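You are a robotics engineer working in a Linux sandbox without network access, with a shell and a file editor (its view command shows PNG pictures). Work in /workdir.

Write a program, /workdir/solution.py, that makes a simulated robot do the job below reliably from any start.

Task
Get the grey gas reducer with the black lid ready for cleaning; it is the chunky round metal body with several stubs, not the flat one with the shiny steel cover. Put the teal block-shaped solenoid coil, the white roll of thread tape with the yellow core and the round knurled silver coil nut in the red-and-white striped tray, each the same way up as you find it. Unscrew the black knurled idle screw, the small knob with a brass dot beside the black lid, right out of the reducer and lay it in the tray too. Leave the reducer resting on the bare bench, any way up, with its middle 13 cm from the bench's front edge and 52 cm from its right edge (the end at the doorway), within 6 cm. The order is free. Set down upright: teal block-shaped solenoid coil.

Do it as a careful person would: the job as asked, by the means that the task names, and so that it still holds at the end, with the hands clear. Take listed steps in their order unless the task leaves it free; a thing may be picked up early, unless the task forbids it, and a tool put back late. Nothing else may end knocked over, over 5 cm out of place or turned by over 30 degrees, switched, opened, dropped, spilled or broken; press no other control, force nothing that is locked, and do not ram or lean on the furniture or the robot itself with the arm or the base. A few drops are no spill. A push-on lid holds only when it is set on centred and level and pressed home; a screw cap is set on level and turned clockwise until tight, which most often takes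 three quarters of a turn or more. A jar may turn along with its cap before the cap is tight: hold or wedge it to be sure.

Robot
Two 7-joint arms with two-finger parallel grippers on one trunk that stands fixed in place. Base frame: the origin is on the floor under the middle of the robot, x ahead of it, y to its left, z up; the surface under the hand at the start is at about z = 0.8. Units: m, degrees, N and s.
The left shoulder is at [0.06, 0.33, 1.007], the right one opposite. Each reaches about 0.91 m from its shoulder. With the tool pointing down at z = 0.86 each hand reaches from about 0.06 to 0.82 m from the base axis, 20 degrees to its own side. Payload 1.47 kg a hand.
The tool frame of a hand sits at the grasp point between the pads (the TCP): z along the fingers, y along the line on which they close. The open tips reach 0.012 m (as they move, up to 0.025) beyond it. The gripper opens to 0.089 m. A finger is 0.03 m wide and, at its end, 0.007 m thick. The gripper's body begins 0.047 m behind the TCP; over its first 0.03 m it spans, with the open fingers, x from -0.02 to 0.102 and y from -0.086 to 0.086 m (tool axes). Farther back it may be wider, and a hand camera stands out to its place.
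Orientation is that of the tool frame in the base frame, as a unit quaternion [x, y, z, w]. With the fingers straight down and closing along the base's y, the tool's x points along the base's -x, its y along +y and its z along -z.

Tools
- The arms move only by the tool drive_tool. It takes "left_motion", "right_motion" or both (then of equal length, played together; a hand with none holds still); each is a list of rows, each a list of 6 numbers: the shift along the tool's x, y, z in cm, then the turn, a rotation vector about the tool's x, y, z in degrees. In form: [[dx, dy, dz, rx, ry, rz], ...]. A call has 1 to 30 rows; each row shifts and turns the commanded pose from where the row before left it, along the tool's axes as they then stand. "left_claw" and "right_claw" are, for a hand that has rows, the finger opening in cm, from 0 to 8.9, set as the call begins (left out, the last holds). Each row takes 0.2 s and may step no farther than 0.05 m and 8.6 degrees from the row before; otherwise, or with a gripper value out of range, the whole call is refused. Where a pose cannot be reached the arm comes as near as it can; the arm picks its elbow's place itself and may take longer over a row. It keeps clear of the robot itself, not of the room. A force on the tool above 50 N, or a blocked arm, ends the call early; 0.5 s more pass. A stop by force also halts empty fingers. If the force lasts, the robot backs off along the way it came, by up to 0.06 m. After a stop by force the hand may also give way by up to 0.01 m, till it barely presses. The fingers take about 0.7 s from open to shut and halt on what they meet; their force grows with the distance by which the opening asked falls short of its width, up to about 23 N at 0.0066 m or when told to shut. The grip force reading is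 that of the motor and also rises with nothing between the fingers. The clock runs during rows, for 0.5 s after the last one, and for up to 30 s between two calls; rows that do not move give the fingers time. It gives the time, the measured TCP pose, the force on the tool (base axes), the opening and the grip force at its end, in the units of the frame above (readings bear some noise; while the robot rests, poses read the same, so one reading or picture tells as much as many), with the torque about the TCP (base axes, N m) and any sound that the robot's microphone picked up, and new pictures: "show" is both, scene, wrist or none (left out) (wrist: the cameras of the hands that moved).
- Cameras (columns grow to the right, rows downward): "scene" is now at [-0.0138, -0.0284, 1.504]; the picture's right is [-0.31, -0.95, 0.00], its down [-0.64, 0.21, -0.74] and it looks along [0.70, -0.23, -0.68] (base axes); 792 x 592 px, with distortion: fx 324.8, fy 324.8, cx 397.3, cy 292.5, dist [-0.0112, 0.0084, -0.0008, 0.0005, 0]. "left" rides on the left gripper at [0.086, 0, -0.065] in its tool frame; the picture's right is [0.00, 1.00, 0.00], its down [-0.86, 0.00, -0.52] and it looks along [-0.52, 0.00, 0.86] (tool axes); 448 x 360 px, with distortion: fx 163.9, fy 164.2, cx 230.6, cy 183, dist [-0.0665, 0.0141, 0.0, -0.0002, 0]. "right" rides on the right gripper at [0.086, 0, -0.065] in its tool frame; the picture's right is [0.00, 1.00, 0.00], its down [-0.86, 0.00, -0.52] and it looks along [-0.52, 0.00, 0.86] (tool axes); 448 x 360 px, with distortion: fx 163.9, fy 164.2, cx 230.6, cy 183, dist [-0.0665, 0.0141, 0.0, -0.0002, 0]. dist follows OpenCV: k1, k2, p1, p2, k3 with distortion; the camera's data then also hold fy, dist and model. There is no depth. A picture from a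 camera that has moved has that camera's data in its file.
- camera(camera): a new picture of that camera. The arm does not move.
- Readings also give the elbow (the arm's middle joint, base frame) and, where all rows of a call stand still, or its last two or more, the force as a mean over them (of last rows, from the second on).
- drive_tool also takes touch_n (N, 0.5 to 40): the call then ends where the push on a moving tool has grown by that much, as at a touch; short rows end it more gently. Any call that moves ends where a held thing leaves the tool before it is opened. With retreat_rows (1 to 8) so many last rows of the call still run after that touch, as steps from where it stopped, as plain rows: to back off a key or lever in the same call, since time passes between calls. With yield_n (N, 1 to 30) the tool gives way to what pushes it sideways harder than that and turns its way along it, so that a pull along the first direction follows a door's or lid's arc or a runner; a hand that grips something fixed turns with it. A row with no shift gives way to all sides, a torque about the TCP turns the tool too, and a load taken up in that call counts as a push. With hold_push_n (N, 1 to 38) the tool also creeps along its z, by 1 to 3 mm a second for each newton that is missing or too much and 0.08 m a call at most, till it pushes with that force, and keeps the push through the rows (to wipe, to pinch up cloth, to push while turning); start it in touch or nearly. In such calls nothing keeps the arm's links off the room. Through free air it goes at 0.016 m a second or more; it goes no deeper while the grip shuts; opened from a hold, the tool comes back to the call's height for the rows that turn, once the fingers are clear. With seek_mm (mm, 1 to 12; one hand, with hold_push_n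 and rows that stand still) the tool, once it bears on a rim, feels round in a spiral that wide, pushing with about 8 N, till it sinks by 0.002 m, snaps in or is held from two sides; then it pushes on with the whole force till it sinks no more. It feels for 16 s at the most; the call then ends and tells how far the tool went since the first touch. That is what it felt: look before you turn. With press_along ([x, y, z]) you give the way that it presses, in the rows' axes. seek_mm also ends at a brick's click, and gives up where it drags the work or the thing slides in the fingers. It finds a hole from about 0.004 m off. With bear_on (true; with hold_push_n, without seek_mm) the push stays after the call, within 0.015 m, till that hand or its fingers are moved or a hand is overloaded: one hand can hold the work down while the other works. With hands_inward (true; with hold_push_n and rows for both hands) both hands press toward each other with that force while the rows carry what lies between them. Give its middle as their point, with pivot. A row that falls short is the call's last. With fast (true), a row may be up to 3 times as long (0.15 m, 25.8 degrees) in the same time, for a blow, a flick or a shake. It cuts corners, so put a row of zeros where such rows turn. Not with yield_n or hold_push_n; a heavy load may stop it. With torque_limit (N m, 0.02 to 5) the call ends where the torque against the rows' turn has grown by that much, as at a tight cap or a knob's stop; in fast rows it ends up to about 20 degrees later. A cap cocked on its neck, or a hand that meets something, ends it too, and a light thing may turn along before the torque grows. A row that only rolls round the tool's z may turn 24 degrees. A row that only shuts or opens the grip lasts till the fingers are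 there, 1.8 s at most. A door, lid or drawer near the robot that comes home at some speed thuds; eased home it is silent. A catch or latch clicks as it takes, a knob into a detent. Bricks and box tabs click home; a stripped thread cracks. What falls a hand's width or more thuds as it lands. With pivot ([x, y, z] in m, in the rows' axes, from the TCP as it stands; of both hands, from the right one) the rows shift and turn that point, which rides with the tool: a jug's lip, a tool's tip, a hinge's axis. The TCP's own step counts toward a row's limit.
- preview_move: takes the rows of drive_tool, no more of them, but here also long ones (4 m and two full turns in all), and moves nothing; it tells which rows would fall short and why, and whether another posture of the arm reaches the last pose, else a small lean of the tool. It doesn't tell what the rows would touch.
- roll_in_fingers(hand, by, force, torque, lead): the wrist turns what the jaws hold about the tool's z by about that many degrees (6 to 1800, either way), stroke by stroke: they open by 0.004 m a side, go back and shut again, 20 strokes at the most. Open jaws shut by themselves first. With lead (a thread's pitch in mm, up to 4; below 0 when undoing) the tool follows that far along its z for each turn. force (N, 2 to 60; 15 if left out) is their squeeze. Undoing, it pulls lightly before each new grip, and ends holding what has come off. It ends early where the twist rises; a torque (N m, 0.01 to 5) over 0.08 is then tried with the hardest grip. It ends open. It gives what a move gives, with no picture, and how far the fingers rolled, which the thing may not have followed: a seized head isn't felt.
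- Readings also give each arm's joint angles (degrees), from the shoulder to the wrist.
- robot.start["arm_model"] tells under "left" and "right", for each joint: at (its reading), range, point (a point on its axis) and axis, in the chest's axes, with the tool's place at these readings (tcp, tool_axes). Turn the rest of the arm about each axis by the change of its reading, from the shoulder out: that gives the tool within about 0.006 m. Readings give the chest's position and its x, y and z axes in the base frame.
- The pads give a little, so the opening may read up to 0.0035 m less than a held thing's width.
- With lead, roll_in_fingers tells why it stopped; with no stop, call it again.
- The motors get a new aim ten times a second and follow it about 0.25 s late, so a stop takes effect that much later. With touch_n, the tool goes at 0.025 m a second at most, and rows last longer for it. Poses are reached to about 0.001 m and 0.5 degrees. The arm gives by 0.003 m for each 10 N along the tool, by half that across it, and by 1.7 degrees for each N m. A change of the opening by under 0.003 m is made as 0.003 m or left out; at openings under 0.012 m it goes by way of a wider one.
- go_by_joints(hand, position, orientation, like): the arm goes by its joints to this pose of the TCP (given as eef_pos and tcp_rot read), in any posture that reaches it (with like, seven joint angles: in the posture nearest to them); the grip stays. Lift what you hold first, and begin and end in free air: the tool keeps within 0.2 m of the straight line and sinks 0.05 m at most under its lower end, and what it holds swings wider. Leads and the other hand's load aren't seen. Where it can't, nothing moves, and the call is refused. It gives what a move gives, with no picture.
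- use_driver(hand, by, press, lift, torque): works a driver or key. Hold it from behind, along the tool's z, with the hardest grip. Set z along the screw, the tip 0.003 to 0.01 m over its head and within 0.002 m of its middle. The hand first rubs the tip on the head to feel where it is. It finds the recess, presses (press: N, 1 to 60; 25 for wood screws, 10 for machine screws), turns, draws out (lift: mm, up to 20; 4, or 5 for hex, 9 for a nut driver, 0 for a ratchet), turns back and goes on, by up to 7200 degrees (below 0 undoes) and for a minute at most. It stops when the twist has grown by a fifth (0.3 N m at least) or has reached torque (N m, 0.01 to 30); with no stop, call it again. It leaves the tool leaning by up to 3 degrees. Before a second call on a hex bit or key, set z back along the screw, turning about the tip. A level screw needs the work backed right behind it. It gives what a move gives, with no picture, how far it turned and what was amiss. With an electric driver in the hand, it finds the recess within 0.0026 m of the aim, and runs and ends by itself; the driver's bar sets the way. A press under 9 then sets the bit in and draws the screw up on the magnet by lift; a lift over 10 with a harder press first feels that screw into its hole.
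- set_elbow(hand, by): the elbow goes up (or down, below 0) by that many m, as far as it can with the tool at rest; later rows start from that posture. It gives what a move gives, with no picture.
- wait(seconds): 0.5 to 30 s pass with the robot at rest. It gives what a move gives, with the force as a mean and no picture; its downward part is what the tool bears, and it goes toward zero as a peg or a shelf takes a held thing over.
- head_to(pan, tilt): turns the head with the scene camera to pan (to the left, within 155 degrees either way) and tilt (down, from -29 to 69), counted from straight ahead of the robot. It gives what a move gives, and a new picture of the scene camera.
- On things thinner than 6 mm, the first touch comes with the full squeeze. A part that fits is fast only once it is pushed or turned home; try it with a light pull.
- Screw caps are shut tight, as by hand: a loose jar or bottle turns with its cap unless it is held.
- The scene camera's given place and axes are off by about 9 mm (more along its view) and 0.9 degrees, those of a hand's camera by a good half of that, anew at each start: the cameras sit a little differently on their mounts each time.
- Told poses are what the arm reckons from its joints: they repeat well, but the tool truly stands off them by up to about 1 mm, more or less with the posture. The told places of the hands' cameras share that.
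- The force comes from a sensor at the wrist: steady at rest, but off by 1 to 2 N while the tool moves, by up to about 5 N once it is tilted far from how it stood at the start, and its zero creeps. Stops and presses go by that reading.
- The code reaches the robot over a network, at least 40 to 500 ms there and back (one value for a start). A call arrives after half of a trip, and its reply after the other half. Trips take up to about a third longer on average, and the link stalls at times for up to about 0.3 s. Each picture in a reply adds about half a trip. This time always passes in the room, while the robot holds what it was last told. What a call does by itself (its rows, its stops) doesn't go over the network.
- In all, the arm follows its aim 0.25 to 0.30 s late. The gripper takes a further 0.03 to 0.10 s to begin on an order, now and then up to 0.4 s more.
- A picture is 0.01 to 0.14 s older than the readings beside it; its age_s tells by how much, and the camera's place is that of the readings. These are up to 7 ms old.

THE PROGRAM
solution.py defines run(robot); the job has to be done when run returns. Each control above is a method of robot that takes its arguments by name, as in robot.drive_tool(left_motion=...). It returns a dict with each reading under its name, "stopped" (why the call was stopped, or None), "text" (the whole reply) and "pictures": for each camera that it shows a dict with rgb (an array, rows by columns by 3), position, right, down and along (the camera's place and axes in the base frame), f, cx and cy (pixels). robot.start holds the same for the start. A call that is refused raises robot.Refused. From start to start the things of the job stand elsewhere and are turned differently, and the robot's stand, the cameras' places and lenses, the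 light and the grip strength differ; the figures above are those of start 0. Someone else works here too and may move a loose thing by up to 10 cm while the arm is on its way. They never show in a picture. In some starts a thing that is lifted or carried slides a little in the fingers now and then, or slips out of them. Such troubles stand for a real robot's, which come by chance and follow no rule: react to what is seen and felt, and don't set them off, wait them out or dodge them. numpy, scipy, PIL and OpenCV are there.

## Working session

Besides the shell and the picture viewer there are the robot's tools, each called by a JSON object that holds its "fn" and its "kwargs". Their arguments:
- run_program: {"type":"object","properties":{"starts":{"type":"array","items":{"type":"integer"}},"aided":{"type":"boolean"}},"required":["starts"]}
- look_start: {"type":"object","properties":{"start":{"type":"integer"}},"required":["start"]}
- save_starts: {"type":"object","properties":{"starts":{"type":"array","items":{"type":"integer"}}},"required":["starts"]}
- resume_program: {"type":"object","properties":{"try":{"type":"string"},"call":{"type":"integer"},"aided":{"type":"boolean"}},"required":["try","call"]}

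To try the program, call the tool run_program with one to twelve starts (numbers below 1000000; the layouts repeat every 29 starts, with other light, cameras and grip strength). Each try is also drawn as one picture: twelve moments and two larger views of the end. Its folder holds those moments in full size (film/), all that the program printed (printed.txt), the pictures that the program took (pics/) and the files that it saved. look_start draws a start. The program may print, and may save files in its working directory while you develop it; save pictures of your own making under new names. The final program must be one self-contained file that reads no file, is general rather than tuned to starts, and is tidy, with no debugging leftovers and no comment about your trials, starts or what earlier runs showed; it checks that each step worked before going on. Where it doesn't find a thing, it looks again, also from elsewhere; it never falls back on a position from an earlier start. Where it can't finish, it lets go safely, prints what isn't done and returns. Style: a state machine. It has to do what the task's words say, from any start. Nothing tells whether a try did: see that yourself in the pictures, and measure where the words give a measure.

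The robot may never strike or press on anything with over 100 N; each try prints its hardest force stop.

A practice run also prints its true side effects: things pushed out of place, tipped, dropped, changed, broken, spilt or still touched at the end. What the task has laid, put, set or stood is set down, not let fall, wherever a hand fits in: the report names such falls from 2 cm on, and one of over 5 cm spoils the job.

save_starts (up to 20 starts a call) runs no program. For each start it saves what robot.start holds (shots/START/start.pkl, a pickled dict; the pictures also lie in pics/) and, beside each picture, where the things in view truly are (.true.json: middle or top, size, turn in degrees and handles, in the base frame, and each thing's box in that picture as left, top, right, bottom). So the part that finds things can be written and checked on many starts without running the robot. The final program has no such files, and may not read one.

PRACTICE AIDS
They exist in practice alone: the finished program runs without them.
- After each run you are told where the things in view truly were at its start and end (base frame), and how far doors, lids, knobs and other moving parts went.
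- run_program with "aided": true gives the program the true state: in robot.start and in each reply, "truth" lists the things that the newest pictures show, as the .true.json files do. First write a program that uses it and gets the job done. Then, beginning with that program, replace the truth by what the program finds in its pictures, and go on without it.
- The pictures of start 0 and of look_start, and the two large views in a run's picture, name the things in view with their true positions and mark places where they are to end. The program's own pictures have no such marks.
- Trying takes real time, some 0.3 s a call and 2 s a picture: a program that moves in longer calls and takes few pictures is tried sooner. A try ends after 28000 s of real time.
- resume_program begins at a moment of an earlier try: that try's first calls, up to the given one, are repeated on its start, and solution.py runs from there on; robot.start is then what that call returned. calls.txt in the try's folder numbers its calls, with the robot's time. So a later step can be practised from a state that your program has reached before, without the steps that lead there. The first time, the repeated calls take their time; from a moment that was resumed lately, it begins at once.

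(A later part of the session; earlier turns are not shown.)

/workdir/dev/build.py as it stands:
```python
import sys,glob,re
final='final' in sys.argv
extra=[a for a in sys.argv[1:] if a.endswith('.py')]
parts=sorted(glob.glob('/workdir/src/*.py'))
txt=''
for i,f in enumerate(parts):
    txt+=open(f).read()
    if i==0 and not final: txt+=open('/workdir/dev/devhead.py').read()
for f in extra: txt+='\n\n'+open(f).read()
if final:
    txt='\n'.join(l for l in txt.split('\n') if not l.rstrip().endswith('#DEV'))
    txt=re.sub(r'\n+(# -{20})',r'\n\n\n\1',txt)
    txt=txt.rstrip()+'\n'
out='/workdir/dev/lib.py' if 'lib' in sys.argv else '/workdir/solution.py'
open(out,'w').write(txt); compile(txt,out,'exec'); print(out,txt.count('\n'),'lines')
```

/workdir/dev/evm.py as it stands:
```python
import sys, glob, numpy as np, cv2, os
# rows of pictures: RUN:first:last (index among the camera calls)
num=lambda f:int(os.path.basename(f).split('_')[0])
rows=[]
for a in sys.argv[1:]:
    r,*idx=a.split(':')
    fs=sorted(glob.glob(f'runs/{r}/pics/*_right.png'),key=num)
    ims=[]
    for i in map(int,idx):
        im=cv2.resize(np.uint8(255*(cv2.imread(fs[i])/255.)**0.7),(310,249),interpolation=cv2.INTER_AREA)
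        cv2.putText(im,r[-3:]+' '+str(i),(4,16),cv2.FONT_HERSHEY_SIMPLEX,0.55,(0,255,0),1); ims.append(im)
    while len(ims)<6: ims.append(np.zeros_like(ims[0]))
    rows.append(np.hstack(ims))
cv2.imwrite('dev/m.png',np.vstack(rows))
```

View /workdir/dev/m.png

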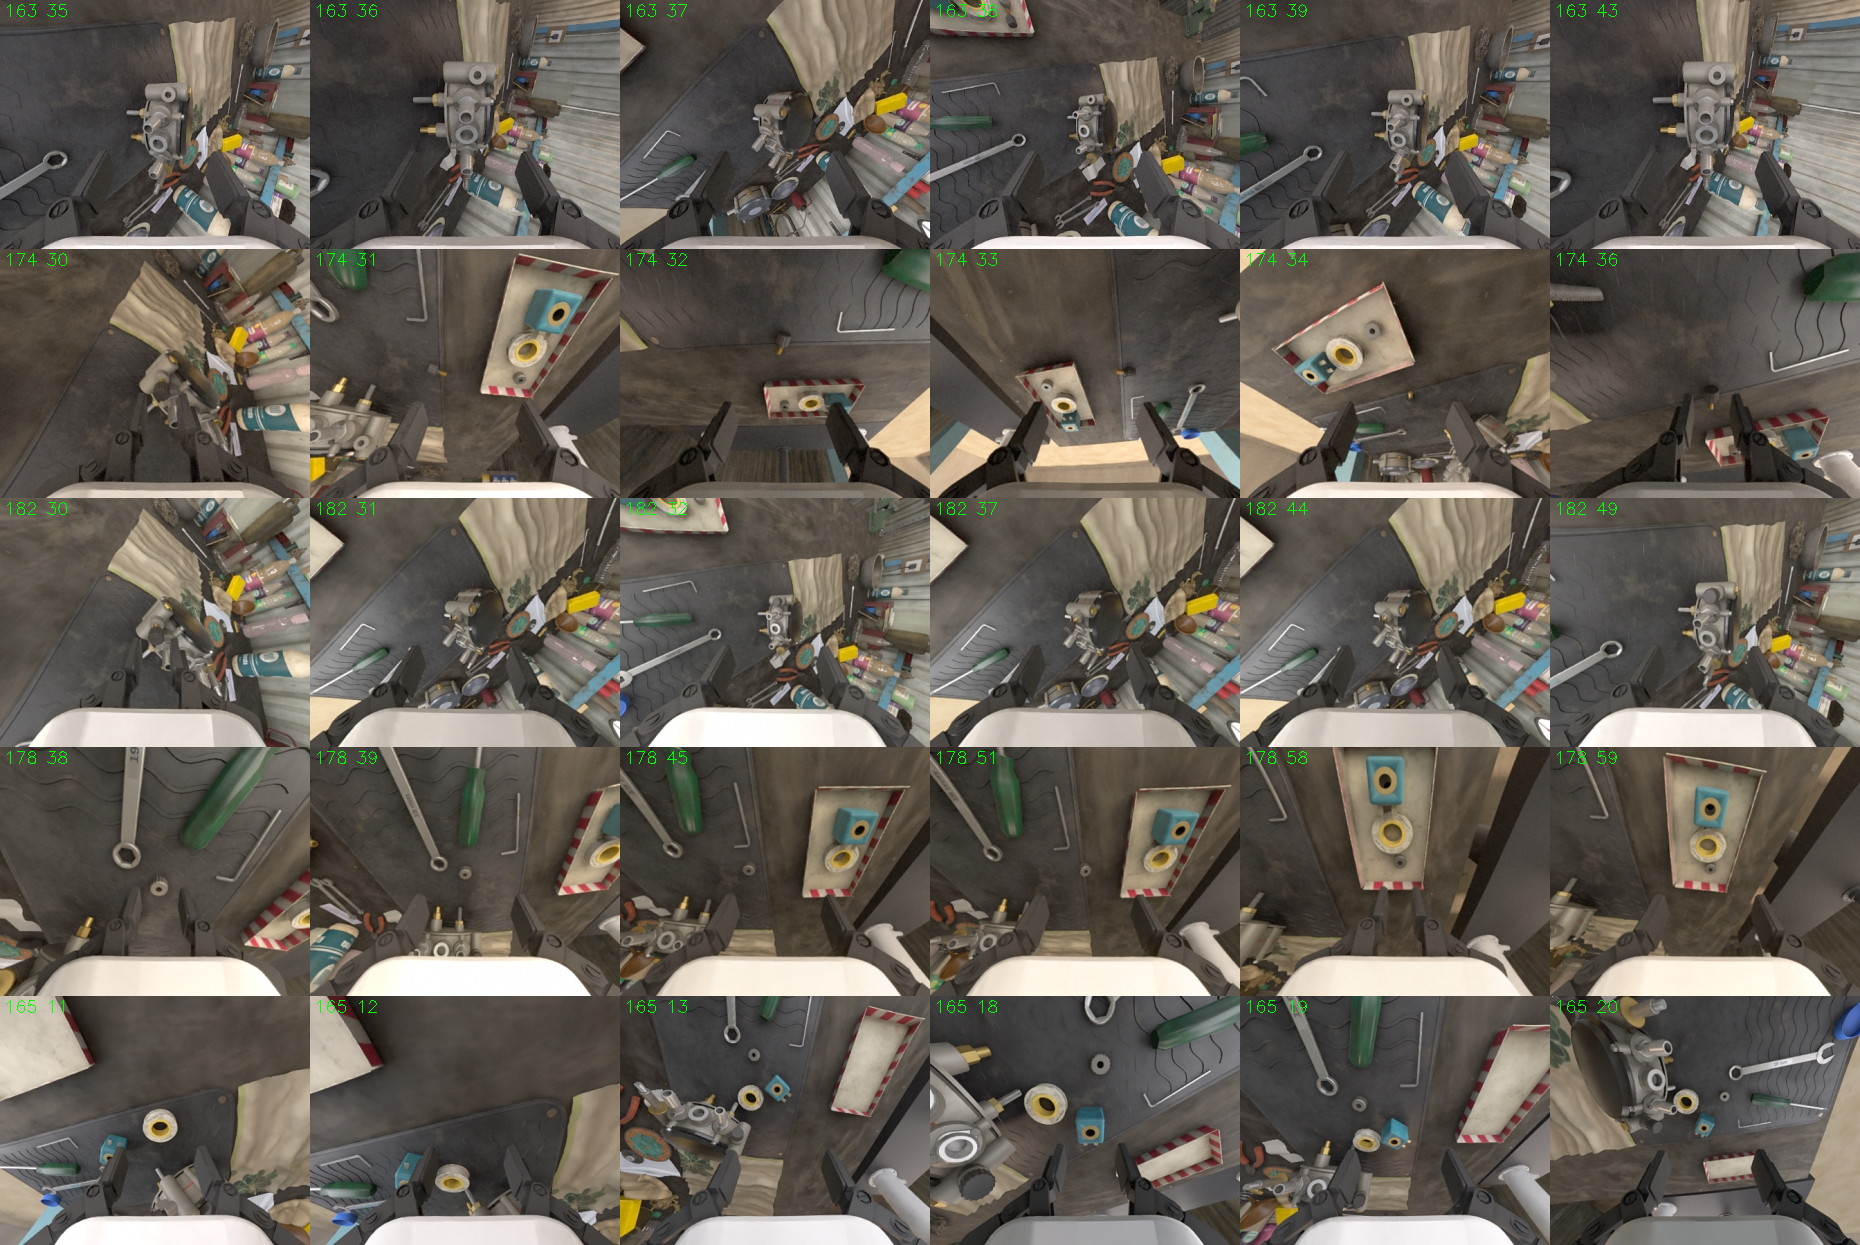

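```bash
cd /workdir && python3 dev/build.py
```

```text
/workdir/solution.py 1742 lines
```

{"fn": "run_program", "kwargs": {"starts": [182,163], "aided": true}}

```text
start 182: the program ran to its end; ended at 637 s after 338 calls; force stops 0; side effects: none; picture: runs/081_start182/film.png
truly, at the start (base frame, m): teal solenoid coil middle [0.595, -0.052, 0.825], turned -125.0 degrees; striped card tray top [0.41, -0.12, 0.802], turned -90.0 degrees; thread tape spool middle [0.57, 0.055, 0.813], turned -15.0 degrees; knurled coil nut middle [0.655, -0.11, 0.811], turned -90.0 degrees; black-lidded gas reducer middle [0.733, 0.032, 0.857], turned 168.0 degrees; bench front strip top [0.41, 0.23, 0.8], turned -90.0 degrees; striped card tray middle [0.41, -0.12, 0.81], turned -90.0 degrees; black knurled idle screw middle [0.657, 0.019, 0.912], turned 168.0 degrees; hex key middle [0.575, -0.181, 0.807], turned -88.0 degrees; green screwdriver middle [0.612, -0.266, 0.817], turned -107.0 degrees
truly, at the end (base frame, m): teal solenoid coil middle [0.413, -0.17, 0.824], turned 179.0 degrees; striped card tray top [0.41, -0.12, 0.802], turned -90.0 degrees; thread tape spool middle [0.412, -0.12, 0.812], turned -1.0 degrees; knurled coil nut middle [0.399, -0.064, 0.81], turned -104.0 degrees; black-lidded gas reducer middle [0.412, 0.119, 0.852], turned -177.0 degrees; bench front strip top [0.41, 0.23, 0.8], turned -90.0 degrees; cotton waste wad middle [0.622, 0.708, 0.82]
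truly, parts that move: pliers jaw turns from 0 (shut) to 32 (open) degrees: 0 at the start, 0 to 0 on the way, 0 at the end

start 163: the program ran to its end; ended at 792 s after 386 calls; force stops 0; side effects: none; picture: runs/081_start163/film.png
truly, at the start (base frame, m): teal solenoid coil middle [0.545, -0.052, 0.825], turned -125.0 degrees; striped card tray top [0.36, -0.12, 0.802], turned -90.0 degrees; thread tape spool middle [0.529, 0.044, 0.813], turned -4.0 degrees; knurled coil nut middle [0.605, -0.11, 0.811], turned -90.0 degrees; black-lidded gas reducer middle [0.683, 0.032, 0.857], turned 168.0 degrees; bench front strip top [0.36, 0.23, 0.8], turned -90.0 degrees; striped card tray middle [0.36, -0.12, 0.81], turned -90.0 degrees; black knurled idle screw middle [0.607, 0.019, 0.912], turned 168.0 degrees; hex key middle [0.525, -0.181, 0.807], turned -88.0 degrees; green screwdriver middle [0.562, -0.266, 0.817], turned -107.0 degrees
truly, at the end (base frame, m): teal solenoid coil middle [0.361, -0.165, 0.824], turned 179.0 degrees; striped card tray top [0.36, -0.12, 0.802], turned -90.0 degrees; thread tape spool middle [0.362, -0.118, 0.812], turned 7.0 degrees; knurled coil nut middle [0.347, -0.063, 0.81], turned -89.0 degrees; black-lidded gas reducer middle [0.366, 0.108, 0.852], turned 178.0 degrees; bench front strip top [0.36, 0.23, 0.8], turned -90.0 degrees; cotton waste wad middle [0.572, 0.708, 0.82]; floral cloth middle [0.668, 0.378, 0.804], its own corners [[0.484, 0.584, 0.801], [0.499, 0.17, 0.801], [0.843, 0.17, 0.801], [0.827, 0.594, 0.801]], 84% lying open; probe rod middle [0.734, 0.725, 0.806], slid to -0.0 (shut -0.085, open 0.0)
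truly, parts that move: probe rod slides from -85 (shut) to 0 (open) mm: -0 at the start, -0 to -0 on the way, -0 at the end; pliers jaw turns from 0 (shut) to 32 (open) degrees: 0 at the start, 0 to 0 on the way, 0 at the end
```

```bash
cd /workdir && cp old/final_079.py solution.py; for s in 182 163; do echo == $s; awk '/stroke 56/{f=1} f' runs/081_start$s/log.txt | cut -c1-230 | grep -vE "pull|CHOOSE|feet" | head -50; done
```

```text
== 182
 447.1    stroke 56 0.0187 [0.7 0.  0.4] 60.2 err [ 2.3 -1.2 -1.6] yaw 0.3 tilt 60/61 [0.654, 0.011, 0.917]
 458.2 APPROACH_SCREW screw
 465.6    saw reducer 3 views 0.72/147 err [-0.7 -0.9 -0.2] yaw 0.9 tilt 60/61 
 469.7    shows 0.61 of 24
 472.5 UNSCREW screw
 474.3    stroke 0 0.0187 [ 0.1 -0.8 -0.1] 59.7 err [ 0.3 -0.9 -0.2] yaw 0.9 tilt 60/61 [0.653, 0.01, 0.917]
 518.0    ~ screw [0.652, 0.002, 0.922] 170.0 60 -> [0.647, -0.019, 0.935] 171.0 60
 518.0 CARRY screw
 518.0    carry  foot 0.838 heading 180 slot [ 54. -28.  11.]
 523.2    ~ screw [0.647, -0.019, 0.935] 171.0 60 -> [0.429, -0.069, 0.854] 173.0 40
 523.2    shows 0.64 of 82
 523.2 SET_DOWN screw
 526.8    ~ screw [0.428, -0.068, 0.854] 173.0 40 -> [0.427, -0.068, 0.819] 173.0 40
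 526.8    down True [-0.3  0.7  1. ] [ 0.2  0.  -0.4] 0.0185
 528.6    ~ screw [0.427, -0.068, 0.819] 173.0 40 -> [0.437, -0.066, 0.813] 92.0 90
 530.3    saw screw 1 views 0.64/33 err [ 0.8 -1.6 -1.7] yaw 0.0 tilt 0/90 
 530.3 GRIP_REDUCER reducer
 539.0    saw reducer 3 views 0.73/151 err [ 0.9 -0.9  0.2] yaw 0.5 tilt 60/61 
 540.9    saw reducer 1 views 0.58/39 err [ 0.1 -1.4  0.2] yaw 0.3 tilt 60/61 
 540.9    saw reducer 4 views 0.72/190 err [ 1.2 -0.6  0.2] yaw 0.3 tilt 61/61 
 547.8    short 1.0 0.3 [-0.1  0.1 -0.3] [ -24.6   76.7   71.4   80.8  -17.    27.9 -157.1]
 549.9    width 0.0749 [-0.5  -0.05 -0.14]
 549.9 CARRY reducer
 549.9    carry bench foot 0.820 heading -177 slot [240.   1.  52.]
 554.4    go right [0.726 0.023 0.904] err 7.7 mm 0.9 deg [ -24   76   71   81  -17   28 -156] time_s: 554.4
left_eef_pos: [0.4292, 0.5883, 1.0966]
left_tcp_rot: [0.954, 0.301, -0.001, 0.0]
left_force: [-0.1, 0.0, -0.1]
left_torque: [-0.02, -0.01, 0.02]
left_opening: 0.0889
left_grip_force: 0.0
left_joint angles: [-28.0, -5.3, -6.6, 101.4, -0.6, 83.9, 0.5]
left_elbow: [0.079, 0.3469, 1.3041]

 556.6    ~ reducer [0.73, 0.033, 0.862] 168.0 60 -> [0.722, 0.035, 0.88] 169.0 61
 556.6    go right [0.714 0.026 0.908] err 7.6 mm 0.6 deg [ -26   74   72   84  -17   27 -155] time_s: 556.6
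left_eef_pos: [0.4292, 0.5882, 1.0966]
left_tcp_rot: [0.954, 0.301, -0.001, 0.0]
left_force: [0.0, 0.0, 0.0]
left_torque: [-0.01, 0.0, 0.02]
left_opening: 0.0889
left_grip_force: 0.0
left_joint angles: [-28.0, -5.3, -6.6, 101.4, -0.6, 83.9, 0.5]
left_elbow: [0.079, 0.3469, 1.3041]
righ
 557.8    ~ reducer [0.722, 0.035, 0.88] 169.0 61 -> [0.686, 0.043, 0.872] 171.0 61
 559.2    ~ reducer [0.686, 0.043, 0.872] 171.0 61 -> [0.652, 0.054, 0.874] 172.0 61
 560.4    ~ reducer [0.652, 0.054, 0.874] 172.0 61 -> [0.618, 0.063, 0.872] 174.0 61
 561.8    ~ reducer [0.618, 0.063, 0.872] 174.0 61 -> [0.582, 0.072, 0.873] 176.0 61
 563.8    ~ reducer [0.582, 0.072, 0.873] 176.0 61 -> [0.549, 0.082, 0.872] 177.0 61
== 163
 490.7    stroke 56 0.0184 [0.4 0.2 0.3] 60.3 err [ 1.1 -0.9 -0.8] yaw 1.5 tilt 61/60 [0.603, 0.014, 0.918]
 501.6 APPROACH_SCREW screw
 510.4    saw reducer 3 views 0.74/155 err [-0.9  0.4 -0.2] yaw 0.6 tilt 61/61 
 515.0    shows 0.86 of 24
 518.2 UNSCREW screw
 520.2    stroke 0 0.0184 [-0.4  0.4 -0.4] 59.8 err [-0.9  0.4 -0.2] yaw 0.6 tilt 61/61 [0.601, 0.013, 0.917]
 576.8    ~ screw [0.598, 0.006, 0.921] -171.0 61 -> [0.594, -0.017, 0.934] -171.0 61
 576.8 CARRY screw
 576.8    carry  foot 0.838 heading -180 slot [ 54. -24.  11.]
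 580.3    ~ screw [0.594, -0.017, 0.934] -171.0 61 -> [0.6, -0.07, 0.814] 94.0 90
 580.3    go right [ 0.384 -0.066  0.869] err 109.3 mm 40.9 deg [ -46   53   77  116  -17   51 -144] stopped in row 13 (right hand): the held thing left the tool; the commanded pose is now the measured one
 580.3 SETBACK stopped in row 13 (right hand): the held thing left the tool; the commanded pose is now the measured one
 580.3 RECOVER screw
 580.3    recover [ 0.4916 -0.0485  0.8775] 0.0101 [-0.4  0.2 -0.3] stopped in row 13 (right hand): the held thing left the tool; the commanded pose is now the measured one
 584.2 SEARCH screw
 606.4    saw screw 4 views 0.65/118 err [-0.  -0.7  1.7] yaw 0.0 tilt 0/90 rival 0.45/82 at [ 0.629 -0.073  0.816]
 606.4 APPROACH_PART screw
 606.4    plan right [ 0.584 -0.071  0.837] heading 6 lean 45 w 0.019 open 0.039  
 614.5    saw screw 1 views 0.66/34 err [-0.  -0.6  1.7] yaw 0.0 tilt 0/90 
 614.5 PICK_PART screw
 616.3    saw screw 1 views 0.64/33 err [-0.3 -0.6  1.7] yaw 0.0 tilt 0/90 
 622.5    width 0.0187 [ 0.44  0.27 -0.34]
 622.5 CARRY screw
 622.5    carry  foot 0.838 heading 0 slot [ 54. -12.  11.]
 626.7    ~ screw [0.6, -0.07, 0.814] 94.0 90 -> [0.382, -0.066, 0.847] 91.0 90
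 626.7    shows 0.63 of 67
 626.7 SET_DOWN screw
 630.5    ~ screw [0.382, -0.066, 0.847] 91.0 90 -> [0.382, -0.066, 0.813] 92.0 90
 630.5    down True [0.3 0.3 2.3] [0.4 0.3 0. ] 0.0187
 634.3    saw screw 1 views 0.62/32 err [-1.1 -0.2 -0.9] yaw 0.0 tilt 0/90 
 634.3 GRIP_REDUCER reducer
 646.9    saw reducer 3 views 0.74/155 err [-2.1  0.5  0.3] yaw 0.7 tilt 61/61 
 649.0    go right [ 0.653 -0.059  0.941] err 2.8 mm 0.2 deg [ -44   55   72  108   14   24 -175] 
 649.0    saw reducer 1 views 0.56/38 err [0.  0.2 0.3] yaw -1.1 tilt 61/61 
 649.0    saw reducer 4 views 0.71/191 err [-0.8 -0.   0. ] yaw 0.2 tilt 61/61 
 650.8    go right [ 0.657 -0.037  0.929] err 2.2 mm 0.3 deg [ -42   60   72  107    5   20 -170] 
 655.4    short 22.7 0.2 [ 0.4  0.4 -0.8] [ -34.7   68.9   71.5  101.6  -13.2   17.  -156.5]
 655.4 SETBACK the fingers did not get round the reducer
 655.4 RECOVER reducer
 655.4    recover [0.6671 0.0068 0.9026] 0.0884 [ 0.4  0.4 -0.8] stopped in row 19 (right hand): the force on the tool changed by as much as was asked; the commanded pose now lies on the row's line, as far along as the tool got
 659.0 SEARCH reducer
 667.9    saw reducer 3 views 0.72/160 err [-1.9  0.7  0. ] yaw 0.7 tilt 61/61 rival 0.38/45 at [0.767 0.135 0.861]
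 667.9 GRIP_REDUCER reducer
 681.9    saw reducer 3 views 0.74/156 err [-2.1  0.4 -0.1] yaw 0.7 tilt 61/61 
 684.1    saw reducer 1 views 0.55/37 err [-0.2  0.4 -0.1] yaw -1.2 tilt 61/61 
 684.1    saw reducer 4 views 0.71/191 err [-1.   0.3  0.2] yaw 0.1 tilt 61/61 
 691.7    short 1.5 0.6 [ 1.7 -0.6 -0.1] [ -31.2   70.8   70.4   98.7  -13.7   16.  -156.8]
 694.0    width 0.0752 [ 1.15 -0.43 -0.28]
 694.0 CARRY reducer
 694.0    carry bench foot 0.820 heading -177 slot [241.   0.  52.]
```

```bash
cd /workdir && cmp solution.py runs/080_start186/solution.py && cmp solution.py runs/079_start163/solution.py && echo "identical to tested file"; grep -nE "open\(|pickle|truth|#DEV" solution.py; python3 dev/evm.py 079_start164:19:20:21:22:26 080_start179:15:16:17:18:22 080_start185:15:16:17:18:22 080_start178:12:13:19:28:29:34
```

```text
identical to tested file
```

View /workdir/dev/m.png

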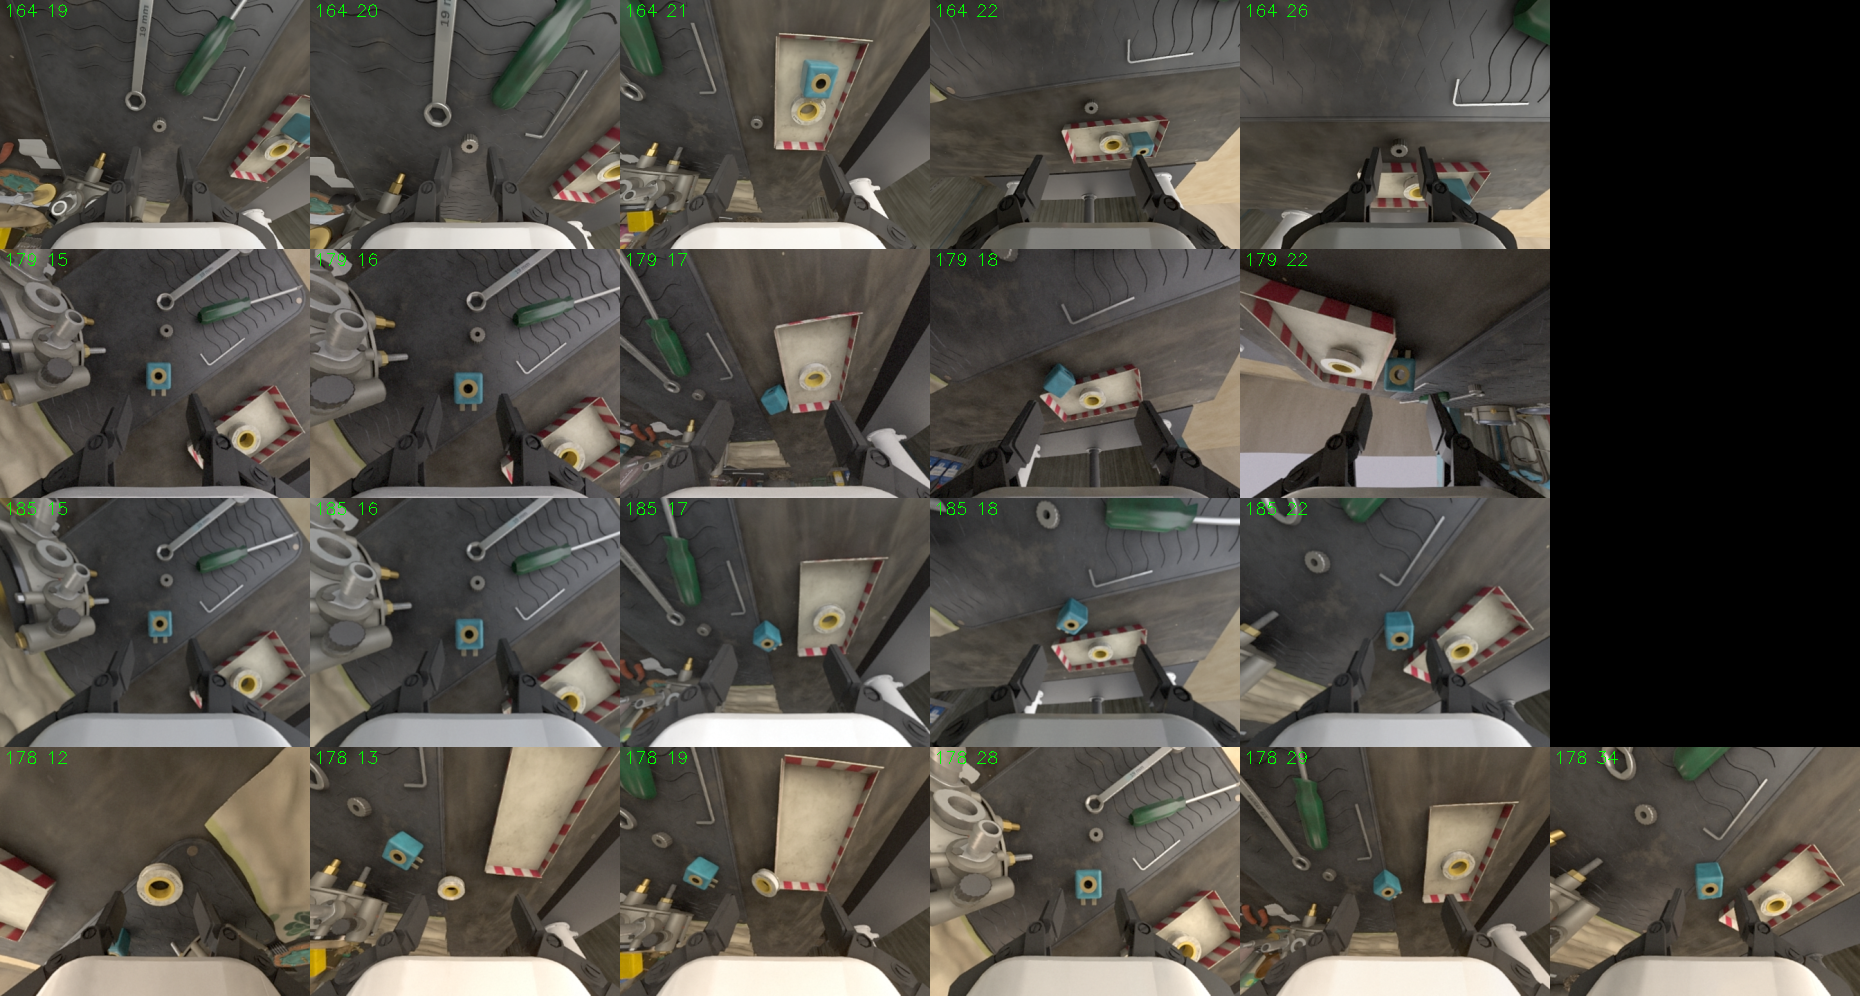

